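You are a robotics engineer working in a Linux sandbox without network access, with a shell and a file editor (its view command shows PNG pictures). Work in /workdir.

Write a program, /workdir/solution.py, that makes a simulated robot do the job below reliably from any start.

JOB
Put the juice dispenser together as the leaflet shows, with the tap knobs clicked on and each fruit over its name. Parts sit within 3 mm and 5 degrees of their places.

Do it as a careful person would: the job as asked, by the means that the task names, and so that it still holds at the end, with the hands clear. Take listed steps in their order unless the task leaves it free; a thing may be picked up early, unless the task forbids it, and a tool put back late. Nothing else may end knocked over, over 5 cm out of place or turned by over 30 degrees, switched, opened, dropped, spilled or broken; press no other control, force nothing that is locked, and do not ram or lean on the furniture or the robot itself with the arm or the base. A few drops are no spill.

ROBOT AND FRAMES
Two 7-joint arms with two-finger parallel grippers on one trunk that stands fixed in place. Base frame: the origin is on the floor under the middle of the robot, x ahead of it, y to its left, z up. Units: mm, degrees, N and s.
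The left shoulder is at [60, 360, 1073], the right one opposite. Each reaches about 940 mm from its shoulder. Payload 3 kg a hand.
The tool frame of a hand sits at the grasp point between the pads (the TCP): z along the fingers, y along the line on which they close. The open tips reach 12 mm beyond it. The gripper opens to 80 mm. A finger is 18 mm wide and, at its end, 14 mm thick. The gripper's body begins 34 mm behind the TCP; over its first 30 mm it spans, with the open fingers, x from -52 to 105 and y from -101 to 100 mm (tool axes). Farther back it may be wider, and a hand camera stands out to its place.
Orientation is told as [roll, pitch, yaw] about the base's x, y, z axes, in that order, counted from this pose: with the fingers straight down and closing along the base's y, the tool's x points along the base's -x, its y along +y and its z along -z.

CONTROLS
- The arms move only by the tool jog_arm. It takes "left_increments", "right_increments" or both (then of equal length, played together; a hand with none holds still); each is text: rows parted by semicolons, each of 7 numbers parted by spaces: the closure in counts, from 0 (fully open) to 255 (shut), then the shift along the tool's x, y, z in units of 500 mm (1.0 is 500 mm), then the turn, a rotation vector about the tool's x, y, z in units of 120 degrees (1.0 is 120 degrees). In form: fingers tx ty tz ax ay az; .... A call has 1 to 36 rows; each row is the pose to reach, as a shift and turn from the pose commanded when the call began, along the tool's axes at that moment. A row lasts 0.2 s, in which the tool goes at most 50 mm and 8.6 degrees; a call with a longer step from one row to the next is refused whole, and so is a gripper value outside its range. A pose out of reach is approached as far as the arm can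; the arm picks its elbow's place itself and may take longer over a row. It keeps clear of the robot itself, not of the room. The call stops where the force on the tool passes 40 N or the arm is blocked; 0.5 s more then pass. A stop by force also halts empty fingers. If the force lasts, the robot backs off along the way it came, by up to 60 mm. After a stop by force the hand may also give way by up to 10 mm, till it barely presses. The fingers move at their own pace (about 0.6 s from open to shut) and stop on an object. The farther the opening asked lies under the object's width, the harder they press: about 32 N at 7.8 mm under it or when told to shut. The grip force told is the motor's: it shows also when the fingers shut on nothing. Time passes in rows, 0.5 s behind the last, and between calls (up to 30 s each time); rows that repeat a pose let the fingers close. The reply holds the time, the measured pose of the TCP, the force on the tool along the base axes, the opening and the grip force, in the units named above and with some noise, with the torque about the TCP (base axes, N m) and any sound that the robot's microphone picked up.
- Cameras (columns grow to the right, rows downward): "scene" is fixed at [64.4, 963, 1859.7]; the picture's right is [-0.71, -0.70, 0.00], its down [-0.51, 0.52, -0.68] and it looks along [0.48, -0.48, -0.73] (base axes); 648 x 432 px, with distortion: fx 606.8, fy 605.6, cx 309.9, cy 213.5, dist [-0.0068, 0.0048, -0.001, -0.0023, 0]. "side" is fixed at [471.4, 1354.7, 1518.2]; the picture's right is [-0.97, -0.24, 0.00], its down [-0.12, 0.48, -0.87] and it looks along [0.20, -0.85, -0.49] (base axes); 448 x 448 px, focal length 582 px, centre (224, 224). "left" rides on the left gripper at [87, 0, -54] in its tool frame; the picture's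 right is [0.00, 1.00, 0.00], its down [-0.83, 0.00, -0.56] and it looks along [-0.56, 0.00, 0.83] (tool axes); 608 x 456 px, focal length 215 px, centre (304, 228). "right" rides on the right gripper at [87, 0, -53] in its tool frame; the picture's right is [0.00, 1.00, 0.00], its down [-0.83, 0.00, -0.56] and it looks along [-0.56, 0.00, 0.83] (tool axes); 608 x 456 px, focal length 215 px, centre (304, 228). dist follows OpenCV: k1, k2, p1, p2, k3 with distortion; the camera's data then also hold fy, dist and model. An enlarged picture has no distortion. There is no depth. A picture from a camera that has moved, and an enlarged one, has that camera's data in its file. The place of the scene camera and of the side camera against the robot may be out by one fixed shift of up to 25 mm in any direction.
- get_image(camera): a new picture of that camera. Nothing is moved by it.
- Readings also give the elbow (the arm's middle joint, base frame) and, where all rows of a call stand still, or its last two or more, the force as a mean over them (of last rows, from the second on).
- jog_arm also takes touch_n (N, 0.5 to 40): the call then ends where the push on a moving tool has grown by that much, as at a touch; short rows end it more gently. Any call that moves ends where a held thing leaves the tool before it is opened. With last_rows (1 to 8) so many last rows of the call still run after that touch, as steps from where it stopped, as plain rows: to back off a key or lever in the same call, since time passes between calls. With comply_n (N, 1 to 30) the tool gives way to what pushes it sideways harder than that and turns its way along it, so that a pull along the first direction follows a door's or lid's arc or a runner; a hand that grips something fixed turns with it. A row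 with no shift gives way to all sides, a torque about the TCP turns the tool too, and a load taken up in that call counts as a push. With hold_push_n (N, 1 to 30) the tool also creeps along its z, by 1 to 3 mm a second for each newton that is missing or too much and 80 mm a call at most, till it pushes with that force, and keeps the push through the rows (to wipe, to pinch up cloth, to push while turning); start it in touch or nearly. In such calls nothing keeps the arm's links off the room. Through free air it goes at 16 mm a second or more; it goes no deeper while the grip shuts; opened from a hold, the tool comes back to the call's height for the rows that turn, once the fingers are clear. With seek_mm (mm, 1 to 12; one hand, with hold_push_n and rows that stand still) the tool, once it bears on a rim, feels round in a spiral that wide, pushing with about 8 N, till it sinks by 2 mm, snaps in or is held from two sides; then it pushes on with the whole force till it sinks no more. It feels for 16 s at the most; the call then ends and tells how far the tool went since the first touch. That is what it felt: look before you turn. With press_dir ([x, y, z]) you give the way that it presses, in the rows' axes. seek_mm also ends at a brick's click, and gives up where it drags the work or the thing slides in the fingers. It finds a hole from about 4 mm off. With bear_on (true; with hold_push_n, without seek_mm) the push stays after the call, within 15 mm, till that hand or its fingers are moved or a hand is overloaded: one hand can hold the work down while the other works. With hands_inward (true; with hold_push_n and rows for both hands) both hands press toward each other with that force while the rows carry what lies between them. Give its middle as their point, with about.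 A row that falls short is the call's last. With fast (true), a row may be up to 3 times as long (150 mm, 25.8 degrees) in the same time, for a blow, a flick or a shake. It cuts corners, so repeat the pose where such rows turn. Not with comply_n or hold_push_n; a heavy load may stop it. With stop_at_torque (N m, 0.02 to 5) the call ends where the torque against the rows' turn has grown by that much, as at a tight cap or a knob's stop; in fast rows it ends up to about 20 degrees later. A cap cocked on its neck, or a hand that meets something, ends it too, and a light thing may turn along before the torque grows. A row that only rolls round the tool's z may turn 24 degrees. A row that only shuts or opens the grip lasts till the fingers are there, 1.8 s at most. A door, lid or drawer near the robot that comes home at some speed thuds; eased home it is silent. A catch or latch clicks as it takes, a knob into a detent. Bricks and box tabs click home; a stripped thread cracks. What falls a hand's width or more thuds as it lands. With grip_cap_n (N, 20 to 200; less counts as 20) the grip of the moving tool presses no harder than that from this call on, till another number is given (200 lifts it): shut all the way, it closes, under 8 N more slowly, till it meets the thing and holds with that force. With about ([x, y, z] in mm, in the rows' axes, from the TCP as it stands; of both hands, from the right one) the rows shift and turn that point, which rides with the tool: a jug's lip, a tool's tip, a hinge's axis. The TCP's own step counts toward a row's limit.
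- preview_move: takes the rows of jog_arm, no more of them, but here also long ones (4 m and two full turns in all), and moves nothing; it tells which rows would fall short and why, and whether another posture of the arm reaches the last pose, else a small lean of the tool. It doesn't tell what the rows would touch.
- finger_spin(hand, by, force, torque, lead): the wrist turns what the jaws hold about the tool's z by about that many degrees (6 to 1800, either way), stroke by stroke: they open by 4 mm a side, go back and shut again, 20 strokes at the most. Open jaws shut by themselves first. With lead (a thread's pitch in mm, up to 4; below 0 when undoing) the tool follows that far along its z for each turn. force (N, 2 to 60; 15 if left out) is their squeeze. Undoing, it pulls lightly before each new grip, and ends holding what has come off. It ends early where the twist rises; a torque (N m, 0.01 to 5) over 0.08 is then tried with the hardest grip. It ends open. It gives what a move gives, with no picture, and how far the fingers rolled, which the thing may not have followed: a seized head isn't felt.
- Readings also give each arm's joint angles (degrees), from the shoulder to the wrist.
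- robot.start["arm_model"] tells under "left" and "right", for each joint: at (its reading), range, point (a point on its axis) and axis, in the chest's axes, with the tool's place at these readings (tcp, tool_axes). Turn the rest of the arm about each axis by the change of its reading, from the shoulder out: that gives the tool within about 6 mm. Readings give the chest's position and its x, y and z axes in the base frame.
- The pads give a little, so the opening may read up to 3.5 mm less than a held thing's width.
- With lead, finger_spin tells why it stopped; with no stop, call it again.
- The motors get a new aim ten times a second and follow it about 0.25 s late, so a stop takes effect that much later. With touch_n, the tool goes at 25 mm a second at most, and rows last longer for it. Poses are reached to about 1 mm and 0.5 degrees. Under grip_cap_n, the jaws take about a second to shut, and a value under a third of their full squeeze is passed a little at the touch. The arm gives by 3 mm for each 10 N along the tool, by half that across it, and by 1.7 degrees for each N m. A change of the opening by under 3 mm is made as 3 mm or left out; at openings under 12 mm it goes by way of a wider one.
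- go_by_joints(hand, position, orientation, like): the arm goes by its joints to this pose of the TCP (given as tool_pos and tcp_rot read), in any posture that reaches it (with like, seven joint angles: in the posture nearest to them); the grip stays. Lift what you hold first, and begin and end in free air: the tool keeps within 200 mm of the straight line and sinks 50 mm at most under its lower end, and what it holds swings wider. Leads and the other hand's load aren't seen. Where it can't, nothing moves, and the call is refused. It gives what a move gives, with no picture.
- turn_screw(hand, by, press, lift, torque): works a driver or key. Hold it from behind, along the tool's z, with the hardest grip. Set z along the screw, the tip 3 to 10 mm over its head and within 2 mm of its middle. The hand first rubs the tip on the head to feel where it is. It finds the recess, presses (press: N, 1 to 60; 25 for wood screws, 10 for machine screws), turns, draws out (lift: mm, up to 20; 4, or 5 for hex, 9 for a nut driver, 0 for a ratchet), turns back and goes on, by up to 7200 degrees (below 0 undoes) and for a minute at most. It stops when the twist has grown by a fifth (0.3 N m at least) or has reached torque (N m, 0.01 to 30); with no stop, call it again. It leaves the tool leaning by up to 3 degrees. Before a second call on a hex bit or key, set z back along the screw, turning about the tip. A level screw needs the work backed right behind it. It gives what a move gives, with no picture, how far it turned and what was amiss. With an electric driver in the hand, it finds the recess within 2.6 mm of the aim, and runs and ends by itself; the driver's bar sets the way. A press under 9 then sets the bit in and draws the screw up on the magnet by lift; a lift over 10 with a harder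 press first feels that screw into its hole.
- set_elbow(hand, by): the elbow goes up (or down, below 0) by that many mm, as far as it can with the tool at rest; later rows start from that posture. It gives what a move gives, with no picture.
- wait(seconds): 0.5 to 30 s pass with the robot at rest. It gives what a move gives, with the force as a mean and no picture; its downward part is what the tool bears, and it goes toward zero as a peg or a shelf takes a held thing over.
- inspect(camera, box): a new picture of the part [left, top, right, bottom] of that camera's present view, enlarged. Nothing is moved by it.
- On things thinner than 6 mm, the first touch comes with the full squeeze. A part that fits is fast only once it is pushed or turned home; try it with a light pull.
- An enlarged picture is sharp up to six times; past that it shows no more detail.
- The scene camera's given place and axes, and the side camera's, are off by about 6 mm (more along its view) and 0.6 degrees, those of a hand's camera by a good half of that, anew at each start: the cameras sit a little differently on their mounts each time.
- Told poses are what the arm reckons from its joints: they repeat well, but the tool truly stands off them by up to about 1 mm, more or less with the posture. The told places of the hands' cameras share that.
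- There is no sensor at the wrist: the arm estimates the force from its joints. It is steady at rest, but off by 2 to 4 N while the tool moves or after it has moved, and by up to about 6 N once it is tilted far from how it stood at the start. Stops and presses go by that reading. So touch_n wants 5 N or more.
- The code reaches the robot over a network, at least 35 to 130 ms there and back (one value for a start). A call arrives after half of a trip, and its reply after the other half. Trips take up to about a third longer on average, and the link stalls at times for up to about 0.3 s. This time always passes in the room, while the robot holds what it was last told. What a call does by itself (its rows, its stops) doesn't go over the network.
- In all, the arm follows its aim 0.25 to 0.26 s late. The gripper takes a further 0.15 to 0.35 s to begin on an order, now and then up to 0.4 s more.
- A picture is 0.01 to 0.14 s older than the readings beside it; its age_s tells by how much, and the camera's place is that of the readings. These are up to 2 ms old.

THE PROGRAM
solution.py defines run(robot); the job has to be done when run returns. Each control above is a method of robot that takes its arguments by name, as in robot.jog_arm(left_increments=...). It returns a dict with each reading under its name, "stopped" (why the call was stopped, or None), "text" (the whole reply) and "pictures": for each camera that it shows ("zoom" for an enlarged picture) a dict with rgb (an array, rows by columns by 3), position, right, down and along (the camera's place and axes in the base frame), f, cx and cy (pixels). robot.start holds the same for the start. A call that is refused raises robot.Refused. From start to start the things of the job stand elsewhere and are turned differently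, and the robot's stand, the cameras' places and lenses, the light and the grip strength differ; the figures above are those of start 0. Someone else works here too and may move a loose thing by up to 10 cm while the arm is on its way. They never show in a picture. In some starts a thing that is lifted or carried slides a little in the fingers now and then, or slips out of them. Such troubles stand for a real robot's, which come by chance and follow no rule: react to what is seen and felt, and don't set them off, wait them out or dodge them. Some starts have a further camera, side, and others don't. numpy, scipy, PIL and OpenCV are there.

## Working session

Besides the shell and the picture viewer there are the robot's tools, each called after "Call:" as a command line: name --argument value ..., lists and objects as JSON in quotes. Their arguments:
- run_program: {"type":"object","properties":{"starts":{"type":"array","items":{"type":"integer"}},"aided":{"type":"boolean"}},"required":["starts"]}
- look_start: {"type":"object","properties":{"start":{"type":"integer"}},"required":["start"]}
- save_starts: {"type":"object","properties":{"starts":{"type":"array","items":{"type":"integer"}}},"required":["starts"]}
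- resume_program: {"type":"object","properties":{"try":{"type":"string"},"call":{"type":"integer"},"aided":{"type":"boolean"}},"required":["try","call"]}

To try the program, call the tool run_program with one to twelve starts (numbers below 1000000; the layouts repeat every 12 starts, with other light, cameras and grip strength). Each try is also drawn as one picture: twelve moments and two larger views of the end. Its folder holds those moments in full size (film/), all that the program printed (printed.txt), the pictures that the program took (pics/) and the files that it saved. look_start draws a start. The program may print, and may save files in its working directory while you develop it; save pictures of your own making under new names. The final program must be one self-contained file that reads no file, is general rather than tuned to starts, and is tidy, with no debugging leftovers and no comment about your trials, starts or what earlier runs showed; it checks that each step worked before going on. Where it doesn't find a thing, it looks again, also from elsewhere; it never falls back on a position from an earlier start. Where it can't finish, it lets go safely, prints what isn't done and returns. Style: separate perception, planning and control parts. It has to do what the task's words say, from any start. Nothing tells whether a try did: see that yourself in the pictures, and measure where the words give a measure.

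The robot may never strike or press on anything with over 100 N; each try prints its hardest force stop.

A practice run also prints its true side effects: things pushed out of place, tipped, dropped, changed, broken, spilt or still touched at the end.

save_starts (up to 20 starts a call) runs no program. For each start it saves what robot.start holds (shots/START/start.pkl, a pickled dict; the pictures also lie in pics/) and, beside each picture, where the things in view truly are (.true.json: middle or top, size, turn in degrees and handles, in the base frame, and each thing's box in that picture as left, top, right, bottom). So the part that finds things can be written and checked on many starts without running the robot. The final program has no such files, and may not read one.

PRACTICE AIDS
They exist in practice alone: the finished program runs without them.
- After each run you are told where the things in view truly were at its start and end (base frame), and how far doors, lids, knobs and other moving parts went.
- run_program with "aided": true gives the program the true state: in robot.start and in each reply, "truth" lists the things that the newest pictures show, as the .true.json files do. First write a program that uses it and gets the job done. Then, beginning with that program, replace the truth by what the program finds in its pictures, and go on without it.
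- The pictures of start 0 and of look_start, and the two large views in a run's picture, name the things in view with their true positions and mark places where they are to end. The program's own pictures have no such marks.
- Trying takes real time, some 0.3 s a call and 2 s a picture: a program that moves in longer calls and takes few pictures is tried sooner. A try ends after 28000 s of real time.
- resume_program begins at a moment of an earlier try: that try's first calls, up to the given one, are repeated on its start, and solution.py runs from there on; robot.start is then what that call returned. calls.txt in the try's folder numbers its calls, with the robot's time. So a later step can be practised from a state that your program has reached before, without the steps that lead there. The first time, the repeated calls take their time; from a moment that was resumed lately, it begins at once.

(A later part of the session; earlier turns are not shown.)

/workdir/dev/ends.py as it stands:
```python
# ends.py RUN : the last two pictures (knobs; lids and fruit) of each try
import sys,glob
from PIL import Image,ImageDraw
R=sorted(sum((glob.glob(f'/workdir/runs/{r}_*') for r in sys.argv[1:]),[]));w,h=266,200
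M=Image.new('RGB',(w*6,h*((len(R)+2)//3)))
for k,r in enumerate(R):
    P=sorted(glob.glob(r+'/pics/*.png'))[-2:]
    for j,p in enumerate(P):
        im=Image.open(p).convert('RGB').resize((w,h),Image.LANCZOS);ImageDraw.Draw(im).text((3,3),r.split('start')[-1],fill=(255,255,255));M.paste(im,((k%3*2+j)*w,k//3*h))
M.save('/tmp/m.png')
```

Call:
run_program --starts '[72,73,74,75,76,77,78,79,80,81,82,83]'

```text
start 72: the program ran to its end; ended at 1186 s after 679 calls; force stops 0; side effects: none; picture: runs/035_start72/film.png
truly, at the start (base frame, mm): drip pan middle [611.0, 303.0, 751.0], turned -87.0 degrees; drip grid middle [597.0, 377.0, 754.0], turned -91.0 degrees; bowl seal middle [592.0, 452.0, 746.0], turned -98.0 degrees; paddle bearing middle [697.0, 594.0, 748.0], turned -63.0 degrees; dispenser bowl middle [826.0, 340.0, 802.0], turned -90.0 degrees; stirring paddle middle [705.0, 503.0, 790.0], turned -95.0 degrees; bowl lid middle [843.0, 516.0, 756.0], turned -74.0 degrees; tap piston middle [713.0, 405.0, 769.0], turned -90.0 degrees; mango topper middle [757.0, -205.0, 787.0], turned -90.0 degrees; drip pan middle [625.0, -101.0, 751.0], turned -108.0 degrees; drip grid middle [635.0, -201.0, 754.0], turned -76.0 degrees; bowl seal middle [645.0, -277.0, 746.0], turned -91.0 degrees; paddle bearing middle [640.0, -384.0, 748.0], turned -67.0 degrees; dispenser bowl middle [826.0, -140.0, 802.0], turned -90.0 degrees; stirring paddle middle [727.0, -309.0, 790.0], turned -94.0 degrees; bowl lid middle [852.0, -312.0, 756.0], turned -90.0 degrees
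truly, at the end (base frame, mm): drip pan middle [660.0, 171.0, 757.0], turned -90.0 degrees; drip grid middle [660.0, 171.0, 764.0], turned -90.0 degrees; bowl seal middle [775.0, 172.0, 876.0], turned -114.0 degrees; paddle bearing middle [775.0, 171.0, 928.0], turned -74.0 degrees; dispenser bowl middle [751.0, 172.0, 932.0], turned -90.0 degrees; stirring paddle middle [775.0, 172.0, 939.0], turned -90.0 degrees; bowl lid middle [775.0, 172.0, 1004.0], turned -105.0 degrees; tap piston middle [681.0, 172.0, 908.0], turned -90.0 degrees; mango topper middle [775.0, 172.0, 1032.0], turned -74.0 degrees; drip pan middle [660.0, 28.0, 757.0], turned -90.0 degrees; drip grid middle [660.0, 28.0, 764.0], turned -90.0 degrees; bowl seal middle [775.0, 28.0, 876.0], turned -93.0 degrees; paddle bearing middle [775.0, 28.0, 928.0], turned -52.0 degrees; dispenser bowl middle [751.0, 27.0, 932.0], turned -91.0 degrees; stirring paddle middle [775.0, 28.0, 939.0], turned -90.0 degrees; bowl lid middle [775.0, 27.0, 1004.0], turned -60.0 degrees

start 73: the program ran to its end; ended at 1206 s after 691 calls; force stops 0; side effects: none; picture: runs/035_start73/film.png
truly, at the start (base frame, mm): drip pan middle [635.0, 198.0, 751.0], turned -77.0 degrees; drip grid middle [619.0, 294.0, 754.0], turned -95.0 degrees; bowl seal middle [594.0, 380.0, 746.0], turned -91.0 degrees; paddle bearing middle [666.0, 347.0, 748.0], turned -111.0 degrees; dispenser bowl middle [826.0, 240.0, 802.0], turned -90.0 degrees; stirring paddle middle [729.0, 399.0, 790.0], turned -85.0 degrees; bowl lid middle [855.0, 408.0, 756.0], turned -88.0 degrees; tap piston middle [713.0, 305.0, 769.0], turned -90.0 degrees; mango topper middle [757.0, -305.0, 787.0], turned -90.0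 degrees; drip pan middle [626.0, -193.0, 751.0], turned -113.0 degrees; drip grid middle [634.0, -292.0, 754.0], turned -78.0 degrees; bowl seal middle [652.0, -393.0, 746.0], turned -106.0 degrees; paddle bearing middle [594.0, -412.0, 748.0], turned -89.0 degrees; dispenser bowl middle [826.0, -240.0, 802.0], turned -90.0 degrees; stirring paddle middle [783.0, -390.0, 790.0], turned -70.0 degrees; bowl lid middle [927.0, -396.0, 756.0], turned -86.0 degrees
truly, at the end (base frame, mm): drip pan middle [659.0, 72.0, 757.0], turned -90.0 degrees; drip grid middle [659.0, 73.0, 764.0], turned -90.0 degrees; bowl seal middle [775.0, 72.0, 876.0], turned -90.0 degrees; paddle bearing middle [775.0, 72.0, 928.0], turned -110.0 degrees; dispenser bowl middle [750.0, 72.0, 932.0], turned -90.0 degrees; stirring paddle middle [775.0, 72.0, 939.0], turned -91.0 degrees; bowl lid middle [773.0, 72.0, 1004.0], turned -104.0 degrees; tap piston middle [679.0, 72.0, 909.0], turned -92.0 degrees; mango topper middle [773.0, 72.0, 1032.0], turned -60.0 degrees; drip pan middle [659.0, -72.0, 757.0], turned -90.0 degrees; drip grid middle [660.0, -71.0, 764.0], turned -90.0 degrees; bowl seal middle [775.0, -72.0, 876.0], turned -106.0 degrees; dispenser bowl middle [751.0, -72.0, 932.0], turned -90.0 degrees; stirring paddle middle [775.0, -71.0, 940.0], turned 0.0 degrees; bowl lid middle [775.0, -72.0, 1004.0], turned -71.0 degrees; tap piston middle [680.0, -72.0, 908.0], turned -87.0 degrees

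start 74: the program ran to its end; ended at 1299 s after 753 calls; force stops 0; side effects: none; picture: runs/035_start74/film.png
truly, at the start (base frame, mm): drip pan middle [626.0, 209.0, 751.0], turned -59.0 degrees; drip grid middle [606.0, 297.0, 754.0], turned -89.0 degrees; bowl seal middle [591.0, 390.0, 746.0], turned -78.0 degrees; paddle bearing middle [658.0, 464.0, 748.0], turned -78.0 degrees; dispenser bowl middle [826.0, 240.0, 802.0], turned -90.0 degrees; stirring paddle middle [702.0, 396.0, 790.0], turned -93.0 degrees; bowl lid middle [848.0, 425.0, 756.0], turned -101.0 degrees; tap piston middle [713.0, 305.0, 769.0], turned -90.0 degrees; mango topper middle [757.0, -305.0, 787.0], turned -90.0 degrees; drip pan middle [630.0, -202.0, 751.0], turned -92.0 degrees; drip grid middle [629.0, -284.0, 754.0], turned -74.0 degrees; bowl seal middle [638.0, -380.0, 746.0], turned -99.0 degrees; paddle bearing middle [571.0, -359.0, 748.0], turned -121.0 degrees; dispenser bowl middle [826.0, -240.0, 802.0], turned -90.0 degrees; stirring paddle middle [733.0, -419.0, 790.0], turned -99.0 degrees; bowl lid middle [891.0, -396.0, 756.0], turned -103.0 degrees
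truly, at the end (base frame, mm): drip pan middle [659.0, 72.0, 757.0], turned -90.0 degrees; drip grid middle [659.0, 72.0, 764.0], turned -90.0 degrees; bowl seal middle [775.0, 72.0, 876.0], turned -77.0 degrees; paddle bearing middle [775.0, 72.0, 928.0], turned -57.0 degrees; dispenser bowl middle [751.0, 72.0, 932.0], turned -90.0 degrees; stirring paddle middle [775.0, 72.0, 939.0], turned -90.0 degrees; bowl lid middle [775.0, 72.0, 1004.0], turned -116.0 degrees; tap piston middle [680.0, 72.0, 908.0], turned -89.0 degrees; mango topper middle [775.0, 72.0, 1032.0], turned -60.0 degrees; drip pan middle [659.0, -72.0, 757.0], turned -90.0 degrees; drip grid middle [660.0, -72.0, 764.0], turned -90.0 degrees; bowl seal middle [776.0, -72.0, 876.0], turned -99.0 degrees; dispenser bowl middle [751.0, -72.0, 932.0], turned -89.0 degrees; stirring paddle middle [775.0, -72.0, 939.0], turned -90.0 degrees; bowl lid middle [775.0, -72.0, 1004.0], turned -87.0 degrees; tap piston middle [680.0, -73.0, 909.0], turned -103.0 degrees
seal: it is no longer where it was
knob: it slipped out of the fingers

start 75: the program ran to its end; ended at 1154 s after 681 calls; force stops 0; side effects: none; picture: runs/035_start75/film.png
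truly, at the start (base frame, mm): drip pan middle [603.0, 318.0, 751.0], turned -83.0 degrees; drip grid middle [628.0, 399.0, 754.0], turned -88.0 degrees; bowl seal middle [600.0, 489.0, 746.0], turned -95.0 degrees; paddle bearing middle [612.0, 595.0, 748.0], turned -61.0 degrees; dispenser bowl middle [826.0, 340.0, 802.0], turned -90.0 degrees; stirring paddle middle [705.0, 519.0, 790.0], turned -84.0 degrees; bowl lid middle [842.0, 521.0, 756.0], turned -93.0 degrees; tap piston middle [713.0, 405.0, 769.0], turned -90.0 degrees; mango topper middle [757.0, -205.0, 787.0], turned -90.0 degrees; drip pan middle [623.0, -100.0, 751.0], turned -80.0 degrees; drip grid middle [613.0, -207.0, 754.0], turned -83.0 degrees; bowl seal middle [600.0, -290.0, 746.0], turned -81.0 degrees; paddle bearing middle [637.0, -372.0, 748.0], turned -126.0 degrees; dispenser bowl middle [826.0, -140.0, 802.0], turned -90.0 degrees; stirring paddle middle [704.0, -290.0, 790.0], turned -93.0 degrees; bowl lid middle [861.0, -317.0, 756.0], turned -105.0 degrees
truly, at the end (base frame, mm): drip pan middle [660.0, 171.0, 757.0], turned -90.0 degrees; drip grid middle [660.0, 172.0, 764.0], turned -90.0 degrees; bowl seal middle [775.0, 172.0, 876.0], turned -94.0 degrees; paddle bearing middle [775.0, 171.0, 928.0], turned -62.0 degrees; dispenser bowl middle [751.0, 172.0, 932.0], turned -89.0 degrees; stirring paddle middle [775.0, 171.0, 939.0], turned -90.0 degrees; bowl lid middle [775.0, 171.0, 1004.0], turned -124.0 degrees; tap piston middle [681.0, 171.0, 909.0], turned -90.0 degrees; mango topper middle [775.0, 171.0, 1032.0], turned -76.0 degrees; drip pan middle [660.0, 28.0, 757.0], turned -90.0 degrees; drip grid middle [660.0, 28.0, 764.0], turned -90.0 degrees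; bowl seal middle [775.0, 28.0, 876.0], turned -9.0 degrees; paddle bearing middle [775.0, 28.0, 928.0], turned -117.0 degrees; dispenser bowl middle [750.0, 28.0, 932.0], turned -90.0 degrees; stirring paddle middle [776.0, 28.0, 939.0], turned -90.0 degrees; bowl lid middle [775.0, 28.0, 1004.0], turned -75.0 degrees

start 76: the program ran to its end; ended at 1261 s after 764 calls; force stops 0; side effects: none; picture: runs/035_start76/film.png
truly, at the start (base frame, mm): drip pan middle [610.0, 217.0, 751.0], turned -109.0 degrees; drip grid middle [637.0, 303.0, 754.0], turned -96.0 degrees; bowl seal middle [615.0, 380.0, 746.0], turned -89.0 degrees; paddle bearing middle [744.0, 506.0, 748.0], turned -95.0 degrees; dispenser bowl middle [826.0, 240.0, 802.0], turned -90.0 degrees; stirring paddle middle [705.0, 438.0, 790.0], turned -85.0 degrees; bowl lid middle [854.0, 397.0, 756.0], turned -92.0 degrees; tap piston middle [713.0, 305.0, 769.0], turned -90.0 degrees; mango topper middle [757.0, -305.0, 787.0], turned -90.0 degrees; drip pan middle [611.0, -213.0, 751.0], turned -82.0 degrees; drip grid middle [626.0, -310.0, 754.0], turned -92.0 degrees; bowl seal middle [611.0, -397.0, 746.0], turned -84.0 degrees; paddle bearing middle [598.0, -473.0, 748.0], turned -119.0 degrees; dispenser bowl middle [826.0, -240.0, 802.0], turned -90.0 degrees; stirring paddle middle [709.0, -398.0, 790.0], turned -86.0 degrees; bowl lid middle [850.0, -422.0, 756.0], turned -76.0 degrees
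truly, at the end (base frame, mm): drip pan middle [660.0, 71.0, 757.0], turned -90.0 degrees; drip grid middle [660.0, 71.0, 764.0], turned -90.0 degrees; bowl seal middle [775.0, 71.0, 876.0], turned -90.0 degrees; paddle bearing middle [775.0, 72.0, 928.0], turned -32.0 degrees; dispenser bowl middle [751.0, 72.0, 932.0], turned -89.0 degrees; stirring paddle middle [776.0, 71.0, 939.0], turned -90.0 degrees; bowl lid middle [774.0, 71.0, 1004.0], turned -105.0 degrees; tap piston middle [680.0, 71.0, 908.0], turned -87.0 degrees; mango topper middle [773.0, 71.0, 1032.0], turned -60.0 degrees; drip pan middle [659.0, -73.0, 757.0], turned -90.0 degrees; drip grid middle [660.0, -73.0, 764.0], turned -90.0 degrees; bowl seal middle [774.0, -72.0, 876.0], turned -52.0 degrees; dispenser bowl middle [750.0, -72.0, 932.0], turned -90.0 degrees; stirring paddle middle [775.0, -72.0, 939.0], turned -90.0 degrees; bowl lid middle [773.0, -72.0, 1004.0], turned -59.0 degrees; tap piston middle [679.0, -72.0, 909.0], turned -105.0 degrees
drip grid: it is no longer where it was
lime: it slipped out of the fingers

start 77: the program ran to its end; ended at 1189 s after 705 calls; force stops 0; side effects: none; picture: runs/035_start77/film.png
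truly, at the start (base frame, mm): drip pan middle [633.0, 312.0, 751.0], turned -90.0 degrees; drip grid middle [611.0, 388.0, 754.0], turned -86.0 degrees; bowl seal middle [603.0, 481.0, 746.0], turned -67.0 degrees; paddle bearing middle [598.0, 568.0, 748.0], turned -98.0 degrees; dispenser bowl middle [826.0, 340.0, 802.0], turned -90.0 degrees; stirring paddle middle [711.0, 511.0, 790.0], turned -80.0 degrees; bowl lid middle [841.0, 517.0, 756.0], turned -91.0 degrees; tap piston middle [713.0, 405.0, 769.0], turned -90.0 degrees; mango topper middle [757.0, -205.0, 787.0], turned -90.0 degrees; drip pan middle [601.0, -96.0, 751.0], turned -83.0 degrees; drip grid middle [622.0, -187.0, 754.0], turned -111.0 degrees; bowl seal middle [589.0, -267.0, 746.0], turned -87.0 degrees; paddle bearing middle [610.0, -324.0, 748.0], turned -77.0 degrees; dispenser bowl middle [826.0, -140.0, 802.0], turned -90.0 degrees; stirring paddle middle [716.0, -315.0, 790.0], turned -68.0 degrees; bowl lid middle [894.0, -328.0, 756.0], turned -76.0 degrees
truly, at the end (base frame, mm): drip pan middle [659.0, 171.0, 757.0], turned -90.0 degrees; drip grid middle [660.0, 171.0, 764.0], turned -90.0 degrees; bowl seal middle [775.0, 171.0, 876.0], turned -68.0 degrees; paddle bearing middle [775.0, 171.0, 928.0], turned -102.0 degrees; dispenser bowl middle [751.0, 172.0, 932.0], turned -89.0 degrees; stirring paddle middle [775.0, 172.0, 939.0], turned -90.0 degrees; bowl lid middle [775.0, 173.0, 1004.0], turned -120.0 degrees; tap piston middle [680.0, 170.0, 908.0], turned -88.0 degrees; mango topper middle [775.0, 172.0, 1032.0], turned -75.0 degrees; drip pan middle [660.0, 28.0, 757.0], turned -90.0 degrees; drip grid middle [660.0, 28.0, 764.0], turned -90.0 degrees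; bowl seal middle [775.0, 28.0, 876.0], turned -12.0 degrees; paddle bearing middle [775.0, 28.0, 928.0], turned -64.0 degrees; dispenser bowl middle [750.0, 29.0, 932.0], turned -90.0 degrees; stirring paddle middle [775.0, 29.0, 939.0], turned 0.0 degrees; bowl lid middle [775.0, 29.0, 1004.0], turned -46.0 degrees
drip pan: it is no longer where it was

start 78: the program ran to its end; ended at 1308 s after 771 calls; force stops 0; side effects: none; picture: runs/035_start78/film.png
truly, at the start (base frame, mm): drip pan middle [612.0, 320.0, 751.0], turned -89.0 degrees; drip grid middle [626.0, 403.0, 754.0], turned -73.0 degrees; bowl seal middle [593.0, 502.0, 746.0], turned -87.0 degrees; paddle bearing middle [688.0, 558.0, 748.0], turned -112.0 degrees; dispenser bowl middle [826.0, 340.0, 802.0], turned -90.0 degrees; stirring paddle middle [716.0, 492.0, 790.0], turned -91.0 degrees; bowl lid middle [881.0, 494.0, 756.0], turned -73.0 degrees; tap piston middle [713.0, 405.0, 769.0], turned -90.0 degrees; mango topper middle [757.0, -205.0, 787.0], turned -90.0 degrees; drip pan middle [612.0, -103.0, 751.0], turned -109.0 degrees; drip grid middle [640.0, -188.0, 754.0], turned -94.0 degrees; bowl seal middle [607.0, -275.0, 746.0], turned -70.0 degrees; paddle bearing middle [655.0, -405.0, 748.0], turned -100.0 degrees; dispenser bowl middle [826.0, -140.0, 802.0], turned -90.0 degrees; stirring paddle middle [732.0, -318.0, 790.0], turned -80.0 degrees; bowl lid middle [911.0, -326.0, 756.0], turned -118.0 degrees
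truly, at the end (base frame, mm): drip pan middle [660.0, 171.0, 757.0], turned -90.0 degrees; drip grid middle [660.0, 172.0, 764.0], turned -90.0 degrees; bowl seal middle [775.0, 171.0, 876.0], turned -103.0 degrees; paddle bearing middle [775.0, 171.0, 928.0], turned -121.0 degrees; dispenser bowl middle [751.0, 171.0, 932.0], turned -90.0 degrees; stirring paddle middle [775.0, 171.0, 939.0], turned -91.0 degrees; bowl lid middle [774.0, 172.0, 1004.0], turned -103.0 degrees; tap piston middle [680.0, 171.0, 909.0], turned -82.0 degrees; mango topper middle [774.0, 172.0, 1032.0], turned -75.0 degrees; drip pan middle [659.0, 27.0, 757.0], turned -90.0 degrees; drip grid middle [660.0, 28.0, 764.0], turned -90.0 degrees; bowl seal middle [775.0, 28.0, 876.0], turned 33.0 degrees; dispenser bowl middle [751.0, 27.0, 932.0], turned -90.0 degrees; stirring paddle middle [775.0, 28.0, 939.0], turned -90.0 degrees; bowl lid middle [774.0, 27.0, 1004.0], turned -89.0 degrees; tap piston middle [680.0, 28.0, 909.0], turned -120.0 degrees
drip grid: it slipped out of the fingers
piston: it slipped out of the fingers

start 79: the program ran to its end; ended at 1125 s after 655 calls; force stops 0; side effects: none; picture: runs/035_start79/film.png
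truly, at the start (base frame, mm): drip pan middle [619.0, 396.0, 751.0], turned -88.0 degrees; drip grid middle [633.0, 470.0, 754.0], turned -89.0 degrees; bowl seal middle [616.0, 547.0, 746.0], turned -107.0 degrees; paddle bearing middle [741.0, 707.0, 748.0], turned -122.0 degrees; dispenser bowl middle [826.0, 440.0, 802.0], turned -90.0 degrees; stirring paddle middle [712.0, 614.0, 790.0], turned -104.0 degrees; bowl lid middle [901.0, 613.0, 756.0], turned -94.0 degrees; tap piston middle [713.0, 505.0, 769.0], turned -90.0 degrees; mango topper middle [757.0, -105.0, 787.0], turned -90.0 degrees; drip pan middle [633.0, -9.0, 751.0], turned -90.0 degrees; drip grid middle [625.0, -81.0, 754.0], turned -88.0 degrees; bowl seal middle [611.0, -183.0, 746.0], turned -88.0 degrees; paddle bearing middle [598.0, -253.0, 748.0], turned -58.0 degrees; dispenser bowl middle [826.0, -40.0, 802.0], turned -90.0 degrees; stirring paddle middle [709.0, -203.0, 790.0], turned -72.0 degrees; bowl lid middle [877.0, -210.0, 756.0], turned -58.0 degrees
truly, at the end (base frame, mm): drip pan middle [659.0, 271.0, 757.0], turned -90.0 degrees; drip grid middle [660.0, 272.0, 764.0], turned -90.0 degrees; bowl seal middle [775.0, 272.0, 876.0], turned -106.0 degrees; paddle bearing middle [775.0, 272.0, 928.0], turned -138.0 degrees; dispenser bowl middle [751.0, 272.0, 932.0], turned -90.0 degrees; stirring paddle middle [775.0, 272.0, 939.0], turned -90.0 degrees; bowl lid middle [774.0, 272.0, 1004.0], turned -110.0 degrees; tap piston middle [680.0, 271.0, 908.0], turned -87.0 degrees; mango topper middle [775.0, 272.0, 1032.0], turned -60.0 degrees; drip pan middle [659.0, 127.0, 757.0], turned -90.0 degrees; drip grid middle [659.0, 128.0, 764.0], turned -90.0 degrees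; bowl seal middle [775.0, 128.0, 876.0], turned -60.0 degrees; paddle bearing middle [775.0, 128.0, 928.0], turned -7.0 degrees; dispenser bowl middle [751.0, 128.0, 932.0], turned -90.0 degrees; stirring paddle middle [775.0, 127.0, 939.0], turned 0.0 degrees; bowl lid middle [775.0, 128.0, 1004.0], turned -42.0 degrees
drip pan: it is no longer where it was

start 80: the program ran to its end; ended at 1263 s after 713 calls; force stops 0; side effects: none; picture: runs/035_start80/film.png
truly, at the start (base frame, mm): drip pan middle [616.0, 305.0, 751.0], turned -106.0 degrees; drip grid middle [631.0, 385.0, 754.0], turned -92.0 degrees; bowl seal middle [599.0, 498.0, 746.0], turned -99.0 degrees; paddle bearing middle [613.0, 597.0, 748.0], turned -65.0 degrees; dispenser bowl middle [826.0, 340.0, 802.0], turned -90.0 degrees; stirring paddle middle [707.0, 508.0, 790.0], turned -84.0 degrees; bowl lid middle [906.0, 523.0, 756.0], turned -102.0 degrees; tap piston middle [713.0, 405.0, 769.0], turned -90.0 degrees; mango topper middle [757.0, -205.0, 787.0], turned -90.0 degrees; drip pan middle [632.0, -112.0, 751.0], turned -111.0 degrees; drip grid middle [613.0, -205.0, 754.0], turned -103.0 degrees; bowl seal middle [610.0, -296.0, 746.0], turned -100.0 degrees; paddle bearing middle [714.0, -408.0, 748.0], turned -124.0 degrees; dispenser bowl middle [826.0, -140.0, 802.0], turned -90.0 degrees; stirring paddle middle [717.0, -320.0, 790.0], turned -78.0 degrees; bowl lid middle [894.0, -303.0, 756.0], turned -75.0 degrees
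truly, at the end (base frame, mm): drip pan middle [660.0, 171.0, 757.0], turned -90.0 degrees; drip grid middle [660.0, 172.0, 764.0], turned -90.0 degrees; bowl seal middle [775.0, 172.0, 876.0], turned -132.0 degrees; paddle bearing middle [775.0, 172.0, 928.0], turned -73.0 degrees; dispenser bowl middle [751.0, 171.0, 932.0], turned -89.0 degrees; stirring paddle middle [776.0, 172.0, 939.0], turned -90.0 degrees; bowl lid middle [775.0, 172.0, 1004.0], turned -132.0 degrees; tap piston middle [680.0, 171.0, 909.0], turned -90.0 degrees; mango topper middle [775.0, 172.0, 1032.0], turned -74.0 degrees; drip pan middle [660.0, 28.0, 757.0], turned -90.0 degrees; drip grid middle [661.0, 28.0, 764.0], turned -90.0 degrees; bowl seal middle [775.0, 27.0, 876.0], turned -83.0 degrees; paddle bearing middle [775.0, 28.0, 928.0], turned -122.0 degrees; dispenser bowl middle [751.0, 28.0, 932.0], turned -90.0 degrees; stirring paddle middle [775.0, 28.0, 939.0], turned -90.0 degrees; bowl lid middle [775.0, 28.0, 1004.0], turned -44.0 degrees
knob: it is no longer where it was
knob: the left arm was stopped on its way
knob: the left arm was stopped on its way

start 81: the program ran to its end; ended at 1169 s after 685 calls; force stops 0; side effects: none; picture: runs/035_start81/film.png
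truly, at the start (base frame, mm): drip pan middle [634.0, 304.0, 751.0], turned -92.0 degrees; drip grid middle [599.0, 394.0, 754.0], turned -77.0 degrees; bowl seal middle [602.0, 496.0, 746.0], turned -84.0 degrees; paddle bearing middle [708.0, 591.0, 748.0], turned -105.0 degrees; dispenser bowl middle [826.0, 340.0, 802.0], turned -90.0 degrees; stirring paddle middle [700.0, 491.0, 790.0], turned -95.0 degrees; bowl lid middle [862.0, 544.0, 756.0], turned -97.0 degrees; tap piston middle [713.0, 405.0, 769.0], turned -90.0 degrees; mango topper middle [757.0, -205.0, 787.0], turned -90.0 degrees; drip pan middle [616.0, -127.0, 751.0], turned -84.0 degrees; drip grid middle [626.0, -212.0, 754.0], turned -83.0 degrees; bowl seal middle [606.0, -286.0, 746.0], turned -85.0 degrees; paddle bearing middle [734.0, -395.0, 748.0], turned -91.0 degrees; dispenser bowl middle [826.0, -140.0, 802.0], turned -90.0 degrees; stirring paddle middle [754.0, -295.0, 790.0], turned -83.0 degrees; bowl lid middle [888.0, -318.0, 756.0], turned -88.0 degrees
truly, at the end (base frame, mm): drip pan middle [659.0, 171.0, 757.0], turned -90.0 degrees; drip grid middle [660.0, 171.0, 764.0], turned -90.0 degrees; bowl seal middle [775.0, 171.0, 876.0], turned -112.0 degrees; paddle bearing middle [776.0, 172.0, 928.0], turned -120.0 degrees; dispenser bowl middle [750.0, 172.0, 932.0], turned -89.0 degrees; stirring paddle middle [775.0, 171.0, 939.0], turned -90.0 degrees; bowl lid middle [775.0, 172.0, 1004.0], turned -127.0 degrees; tap piston middle [680.0, 171.0, 909.0], turned -91.0 degrees; mango topper middle [775.0, 172.0, 1032.0], turned -74.0 degrees; drip pan middle [660.0, 28.0, 757.0], turned -90.0 degrees; drip grid middle [661.0, 28.0, 764.0], turned -90.0 degrees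; bowl seal middle [775.0, 28.0, 876.0], turned 17.0 degrees; paddle bearing middle [775.0, 28.0, 928.0], turned -62.0 degrees; dispenser bowl middle [751.0, 27.0, 932.0], turned -90.0 degrees; stirring paddle middle [775.0, 28.0, 939.0], turned -90.0 degrees; bowl lid middle [775.0, 28.0, 1004.0], turned -58.0 degrees

start 82: the program ran to its end; ended at 1203 s after 702 calls; force stops 1, the hardest at 40 N; side effects: none; picture: runs/035_start82/film.png
truly, at the start (base frame, mm): drip pan middle [635.0, 192.0, 751.0], turned -93.0 degrees; drip grid middle [631.0, 269.0, 754.0], turned -88.0 degrees; bowl seal middle [611.0, 355.0, 746.0], turned -92.0 degrees; paddle bearing middle [574.0, 436.0, 748.0], turned -58.0 degrees; dispenser bowl middle [826.0, 240.0, 802.0], turned -90.0 degrees; stirring paddle middle [704.0, 432.0, 790.0], turned -85.0 degrees; bowl lid middle [873.0, 412.0, 756.0], turned -101.0 degrees; tap piston middle [713.0, 305.0, 769.0], turned -90.0 degrees; mango topper middle [757.0, -305.0, 787.0], turned -90.0 degrees; drip pan middle [633.0, -229.0, 751.0], turned -90.0 degrees; drip grid middle [637.0, -312.0, 754.0], turned -90.0 degrees; bowl seal middle [597.0, -392.0, 746.0], turned -84.0 degrees; paddle bearing middle [674.0, -366.0, 748.0], turned -121.0 degrees; dispenser bowl middle [826.0, -240.0, 802.0], turned -90.0 degrees; stirring paddle middle [714.0, -442.0, 790.0], turned -84.0 degrees; bowl lid middle [844.0, -431.0, 756.0], turned -94.0 degrees
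truly, at the end (base frame, mm): drip pan middle [660.0, 71.0, 757.0], turned -90.0 degrees; drip grid middle [660.0, 71.0, 764.0], turned -90.0 degrees; bowl seal middle [775.0, 71.0, 876.0], turned -90.0 degrees; paddle bearing middle [775.0, 72.0, 928.0], turned -73.0 degrees; dispenser bowl middle [750.0, 72.0, 932.0], turned -89.0 degrees; stirring paddle middle [775.0, 71.0, 939.0], turned -90.0 degrees; bowl lid middle [774.0, 72.0, 1004.0], turned -116.0 degrees; tap piston middle [680.0, 71.0, 908.0], turned -90.0 degrees; mango topper middle [774.0, 72.0, 1032.0], turned -59.0 degrees; drip pan middle [659.0, -72.0, 757.0], turned -90.0 degrees; drip grid middle [660.0, -72.0, 764.0], turned -90.0 degrees; bowl seal middle [775.0, -72.0, 876.0], turned -86.0 degrees; paddle bearing middle [775.0, -72.0, 928.0], turned -122.0 degrees; dispenser bowl middle [751.0, -73.0, 932.0], turned -91.0 degrees; stirring paddle middle [775.0, -72.0, 939.0], turned 0.0 degrees; bowl lid middle [775.0, -72.0, 1004.0], turned -64.0 degrees
seal: it is no longer where it was

start 83: the program ran to its end; ended at 1176 s after 676 calls; force stops 0; side effects: none; picture: runs/035_start83/film.png
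truly, at the start (base frame, mm): drip pan middle [599.0, 293.0, 751.0], turned -86.0 degrees; drip grid middle [599.0, 405.0, 754.0], turned -99.0 degrees; bowl seal middle [622.0, 486.0, 746.0], turned -72.0 degrees; paddle bearing middle [613.0, 544.0, 748.0], turned -99.0 degrees; dispenser bowl middle [826.0, 340.0, 802.0], turned -90.0 degrees; stirring paddle middle [721.0, 531.0, 790.0], turned -64.0 degrees; bowl lid middle [851.0, 531.0, 756.0], turned -92.0 degrees; tap piston middle [713.0, 405.0, 769.0], turned -90.0 degrees; mango topper middle [757.0, -205.0, 787.0], turned -90.0 degrees; drip pan middle [638.0, -90.0, 751.0], turned -91.0 degrees; drip grid middle [632.0, -187.0, 754.0], turned -105.0 degrees; bowl seal middle [593.0, -280.0, 746.0], turned -86.0 degrees; paddle bearing middle [688.0, -246.0, 748.0], turned -101.0 degrees; dispenser bowl middle [826.0, -140.0, 802.0], turned -90.0 degrees; stirring paddle middle [722.0, -325.0, 790.0], turned -106.0 degrees; bowl lid middle [855.0, -322.0, 756.0], turned -90.0 degrees
truly, at the end (base frame, mm): drip pan middle [659.0, 171.0, 757.0], turned -90.0 degrees; drip grid middle [660.0, 171.0, 764.0], turned -90.0 degrees; bowl seal middle [775.0, 171.0, 876.0], turned -101.0 degrees; paddle bearing middle [775.0, 171.0, 928.0], turned -99.0 degrees; dispenser bowl middle [751.0, 171.0, 932.0], turned -90.0 degrees; stirring paddle middle [775.0, 172.0, 939.0], turned -90.0 degrees; bowl lid middle [775.0, 171.0, 1004.0], turned -122.0 degrees; tap piston middle [680.0, 171.0, 909.0], turned -89.0 degrees; mango topper middle [775.0, 172.0, 1032.0], turned -75.0 degrees; drip pan middle [660.0, 28.0, 757.0], turned -90.0 degrees; drip grid middle [660.0, 27.0, 764.0], turned -90.0 degrees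; bowl seal middle [775.0, 28.0, 876.0], turned 18.0 degrees; paddle bearing middle [775.0, 28.0, 929.0], turned -160.0 degrees; dispenser bowl middle [751.0, 27.0, 932.0], turned -91.0 degrees; stirring paddle middle [775.0, 28.0, 940.0], turned -89.0 degrees; bowl lid middle [775.0, 27.0, 1004.0], turned -61.0 degrees
drip grid: it is no longer where it was
```

```bash
cd /workdir && python3 dev/ends.py 035; ls runs/035_start80; cat runs/035_start80/printed.txt; cmp solution.py dev/solution_035.py && echo same
```

```text
calls.txt
film
film.png
pics
printed.txt
solution.py
knob: it is no longer where it was
knob: the left arm was stopped on its way
knob: the left arm was stopped on its way
same
```

```bash
cd /workdir && wc -l runs/035_start80/calls.txt && cut -c1-220 runs/035_start80/calls.txt | tail -n 130
```

```text
713 runs/035_start80/calls.txt
584 1051.2 s jog_arm
585 1052.8 s jog_arm
586 1054.4 s jog_arm
587 1056.0 s jog_arm
588 1057.7 s jog_arm
589 1059.3 s jog_arm
590 1060.7 s jog_arm
591 1062.3 s jog_arm
592 1063.7 s jog_arm
593 1063.8 s inspect
594 1070.3 s jog_arm
595 1072.5 s jog_arm
596 1074.6 s go_by_joints
597 1074.8 s preview_move
598 1080.3 s jog_arm
599 1081.5 s jog_arm
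600 1081.6 s inspect
601 1083.3 s jog_arm
602 1084.3 s jog_arm
603 1084.4 s inspect
604 1085.5 s jog_arm
605 1086.5 s jog_arm
606 1087.5 s jog_arm
607 1089.4 s jog_arm
608 1091.0 s jog_arm
609 1092.2 s jog_arm
610 1097.7 s jog_arm
611 1099.1 s jog_arm
612 1099.2 s inspect
613 1101.1 s jog_arm
614 1102.1 s jog_arm
615 1103.1 s jog_arm
616 1104.9 s jog_arm
617 1106.5 s jog_arm
618 1107.8 s jog_arm
619 1109.2 s jog_arm
620 1110.8 s jog_arm
621 1112.2 s jog_arm
622 1112.3 s inspect
623 1119.0 s jog_arm
624 1119.2 s preview_move
625 1124.3 s jog_arm
626 1125.5 s jog_arm
627 1125.6 s inspect
628 1127.5 s jog_arm
629 1128.5 s jog_arm
630 1129.5 s jog_arm
631 1129.6 s inspect
632 1130.7 s jog_arm
633 1131.7 s jog_arm
634 1132.7 s jog_arm
635 1134.6 s jog_arm
636 1136.2 s jog_arm
637 1137.4 s jog_arm
638 1143.0 s jog_arm
639 1144.4 s jog_arm
640 1144.5 s inspect
641 1146.3 s jog_arm
642 1147.3 s jog_arm
643 1148.3 s jog_arm
644 1150.1 s jog_arm
645 1151.8 s jog_arm
646 1153.0 s jog_arm
647 1154.4 s jog_arm
648 1156.0 s jog_arm
649 1157.4 s jog_arm
650 1157.5 s inspect
651 1159.6 s preview_move
652 1163.6 s jog_arm
653 1163.7 s inspect
654 1165.0 s jog_arm
655 1166.0 s jog_arm
656 1167.1 s jog_arm
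657 1167.2 s inspect
658 1168.3 s jog_arm
659 1169.3 s jog_arm
660 1170.3 s jog_arm
661 1173.0 s jog_arm
662 1174.6 s jog_arm
663 1176.2 s jog_arm
664 1181.8 s jog_arm
665 1183.4 s jog_arm
666 1183.5 s inspect
667 1184.1 s inspect
668 1185.4 s jog_arm
669 1186.4 s jog_arm
670 1187.4 s jog_arm
671 1190.0 s jog_arm
672 1191.7 s jog_arm
673 1193.3 s jog_arm
674 1194.5 s jog_arm
675 1195.9 s jog_arm
676 1197.3 s jog_arm
677 1198.7 s jog_arm
678 1198.8 s inspect
679 1205.8 s jog_arm
680 1209.2 s jog_arm
681 1209.4 s preview_move
682 1213.0 s jog_arm
683 1213.1 s inspect
684 1214.6 s jog_arm
685 1215.7 s jog_arm
686 1216.7 s jog_arm
687 1216.8 s inspect
688 1217.9 s jog_arm
689 1218.9 s jog_arm
690 1219.9 s jog_arm
691 1222.5 s jog_arm
692 1224.2 s jog_arm
693 1225.8 s jog_arm
694 1231.3 s jog_arm
695 1233.7 s jog_arm
696 1233.8 s inspect
697 1234.5 s inspect
698 1235.7 s jog_arm
699 1236.7 s jog_arm
700 1239.3 s jog_arm
701 1241.0 s jog_arm
702 1242.2 s jog_arm
703 1243.6 s jog_arm
704 1245.2 s jog_arm
705 1246.6 s jog_arm
706 1246.7 s inspect
707 1252.4 s jog_arm
708 1254.4 s jog_arm
709 1254.5 s inspect
710 1255.4 s inspect
711 1255.7 s inspect
712 1261.3 s jog_arm
713 1262.5 s jog_arm
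```

View /tmp/m.png

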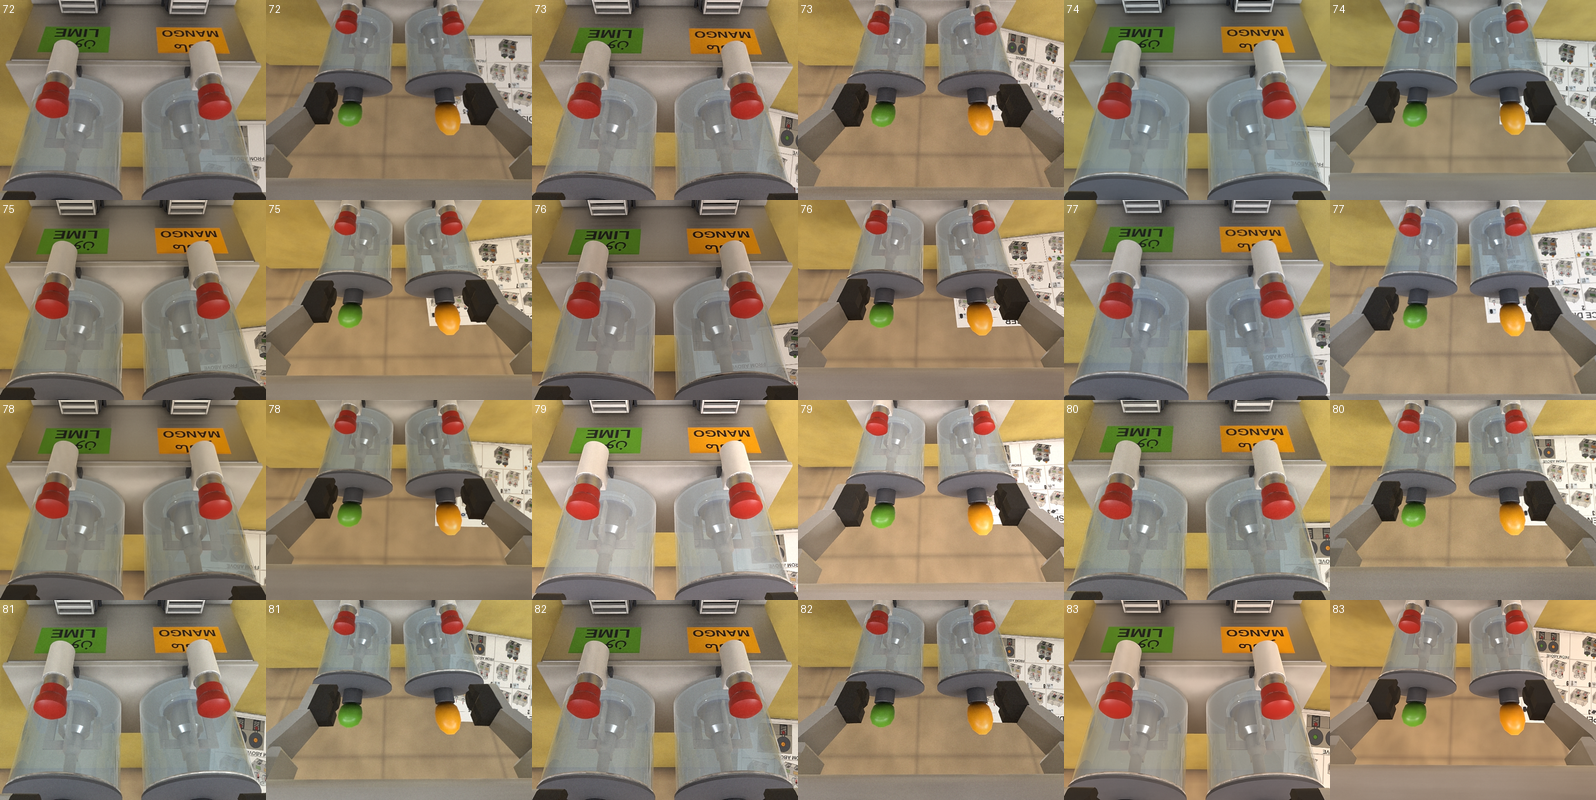

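```bash
cd /workdir && cat dev/src/60_control.py
```

```text
# ======================================================================================
# Control
# ======================================================================================


class Trouble(Exception):
    """A step did not work; the job takes stock and tries it again."""


class Knock(Trouble):
    """An arm ran into something on its way."""


class Stuck(Exception):
    """The job cannot be finished."""


class Arm:
    """One arm with its gripper and camera. The correction takes its told poses into the scene's frame."""

    ZERO_AXES = np.diag([-1.0, 1.0, -1.0])
    STIFFNESS = 1.7
    ROWS_PER_CALL = 22

    def __init__(self, robot, name, side):
        self.robot, self.name, self.side = robot, name, side
        self.camera, self.correction = Camera(), np.eye(4)
        self.opening, self.load = FULL_OPENING, None
        self.read(robot.start)
        self.aim = self.pose

    def read(self, reply):
        axes = turn("xyz", reply[f"{self.name}_tcp_rot"]) @ self.ZERO_AXES
        self.told = make_pose(reply[f"{self.name}_tool_pos"], axes)
        self.force = np.array(reply[f"{self.name}_ft_force"], float)
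        self.width, self.joints = reply[f"{self.name}_width"], reply[f"{self.name}_joint angles"]

    @property
    def pose(self):
        return self.correction @ self.told

    @property
    def stance(self):
        return stance_of(self.pose, self.side)

    @property
    def load_pose(self):
        return self.pose @ self.load.grip

    @property
    def contorted(self):
        return abs(self.joints[2]) > 60 or abs(self.joints[4]) > 110

    def rows(self, poses, origin):
        steps = [difference(pose, origin, origin) for pose in poses]
        for before, step in zip(steps, steps[1:]):
            if np.linalg.norm(step[3:] - before[3:]) > np.pi:
                step[3:] -= 2 * np.pi * unit(step[3:])
        closure = 255 * (1 - self.opening / FULL_OPENING)
        rows = [np.r_[closure, step[:3] / 500, np.degrees(step[3:]) / 120] for step in steps]
        return {f"{self.name}_increments": ";".join(" ".join(f"{x:.6f}" for x in row) for row in rows)}

    def jog(self, poses, **options):
        """Play one row for each pose; give the reply."""
        reply = self.robot.jog_arm(**self.rows(poses, self.aim), **options)
        self.read(reply)
        self.aim = self.pose if reply["stopped"] else poses[-1]
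        if "left the tool" in (reply["stopped"] or ""):
            self.load = None
            raise Trouble("it slipped out of the fingers")
        return reply

    def can_follow(self, *legs):
        """Whether the arm keeps within its reach along these lists of stances."""
        stances = [stance for leg in legs for stance in leg[::-(len(leg) // 16 + 1)][::-1]]
        return "fall short" not in self.robot.preview_move(**self.rows(map(tool_pose, stances), self.pose))["text"]

    def untwist(self):
        """At the resting place, undo a swing of the elbow or a flip of the wrist."""
        if max(abs(self.joints[2]), abs(self.joints[4])) > 35:
            log("  untwist", np.round(self.joints))  # DEV
            angles = Rotation.from_matrix(self.told[:3, :3] @ self.ZERO_AXES).as_euler("xyz", degrees=True)
            plain = [*REST_JOINTS, float(self.side * self.stance[3] + REST_JOINTS[0] - 180)]
            self.read(self.robot.go_by_joints(hand=self.name, position=self.told[:3, 3].tolist(),
                                              orientation=angles.tolist(), like=plain))
            self.aim = self.pose
            log("  ->", np.round(self.joints))  # DEV

    def follow(self, stances, pace=40):
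        """Move through free air by way of the stances, at up to pace mm a row."""
        path = [self.stance]
        path[0][3] = stances[0][3] + wrap(path[0][3] - stances[0][3])
        for stance in stances:
            change = np.abs(stance - path[-1])
            count = int(max(np.linalg.norm(change[:3]) / pace, (np.hypot(*change[3:5]) + change[5]) / 7.8)) + 1
            path.extend(np.linspace(path[-1], stance, count + 1)[1:])
        self.aim = self.pose
        for first in range(1, len(path), self.ROWS_PER_CALL):
            stopped = self.jog([tool_pose(stance) for stance in path[first:first + self.ROWS_PER_CALL]])["stopped"]
            if stopped:
                raise Knock(f"the {self.name} arm was stopped on its way")
            if np.linalg.norm(difference(self.pose, self.aim, self.aim) / [8, 8, 8, 0.1, 0.1, 0.1]) > 1:
                self.aim = self.pose
                raise Trouble(f"the {self.name} arm does not reach there")

    def go(self, stance, pace=25):
        """Move straight to a stance and take out what the arm falls short of it."""
        for _ in range(3):
            miss = difference(self.pose, tool_pose(stance), self.pose)
            if np.linalg.norm(miss[:3]) < 0.45 and np.linalg.norm(miss[3:]) < np.radians(0.3):
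                return
            self.follow([stance, stance], pace)
        if np.linalg.norm(self.stance[:3] - stance[:3]) > 2.5:
            raise Trouble(f"the {self.name} arm does not reach there")

    def shift(self, offset, pace, **options):
        """Move the aim by an offset, keeping whatever push the tool already has."""
        count = int(np.linalg.norm(offset) / pace) + 1
        shares = [*np.arange(1, count + 1) / count, 1, 1]
        return self.jog([shifted(self.aim, share * np.asarray(offset)) for share in shares], **options)

    def wriggle(self, drop, angle):
        """Lower the aim while twisting the load to and fro about the vertical."""
        shares = np.linspace(0, 1, 4 * int(angle // 8) + 5)[1:]
        angles = np.interp(shares, [0, 0.25, 0.75, 1], [0, angle, -angle, 0])
        rows = [shifted(spun(self.aim, self.load_pose[:3, 3], a), -s * drop * UP) for s, a in zip(shares, angles)]
        return self.jog(rows + rows[-1:])

    def feel_along(self, poses):
        """Move slowly through the poses, resting at each; False if the tool meets something."""
        rows = []
        for start, end in zip([self.aim, *poses], poses):
            rows += [nudged(start, share * difference(end, start, start), start) for share in (0.35, 0.7, 1, 1)]
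        return not self.jog(rows, touch_n=9)["stopped"]

    def lower(self, level, pace=5):
        """Go down to a level, or until the tool touches something; give the height that is left."""
        self.shift((level - self.aim[2, 3]) * UP, pace, touch_n=7)
        return self.pose[2, 3] - level

    def press(self, level, beyond, force, at_rest):
        """Push the load down to a level and a little beyond, up to a force; True if something snapped.

        Twisting it while it is short of the level lets a tight part slide under a lighter push.
        """
        last_gap = np.inf
        for _ in range(40):
            push, gap = self.force[2] - at_rest, self.pose[2, 3] - level
            log("    push", np.round(self.pose[:3, 3], 1), np.round(self.force - at_rest * UP), self.width)  # DEV
            twist = self.load.kind.twist if gap > 1.5 else 0
            if gap < -beyond or (push >= force - 2 and (not twist or gap > last_gap - 0.4)):
                break
            drop = np.clip(min((force - push) / self.STIFFNESS, gap + beyond + 1), 0, 5)
            reply, last_gap = self.wriggle(drop, twist), gap
            if "snap" in reply["text"] or "click" in reply["text"]:
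                return True
            if reply["stopped"]:
                break
        return False

    def relax(self):
        """Take the push off the tool where it stands."""
        self.shift(self.pose[:3, 3] - self.aim[:3, 3], 8)

    def set_jaws(self, opening):
        """Open or close the jaws; a soft part that gives way is wrongly told to have left them."""
        self.opening = opening
        for _ in range(3):
            with contextlib.suppress(Trouble):
                self.jog([self.aim] * 3)
                break

    def look(self, points=None):
        """A view from the hand's camera: all of it, or enlarged around the points."""
        if points is None:
            picture = self.robot.get_image(camera=self.name)["pictures"][self.name]
        else:
            box = zoom_box(to_local(self.pose @ self.camera.mount, points))
            picture = self.robot.inspect(camera=self.name, box=box)["pictures"]["zoom"]
        view = View(picture, self.camera, self.told[:3, 3], self.width)
        view.tool = self.correction @ view.tool
        note_view(view)  # DEV
        return view
```

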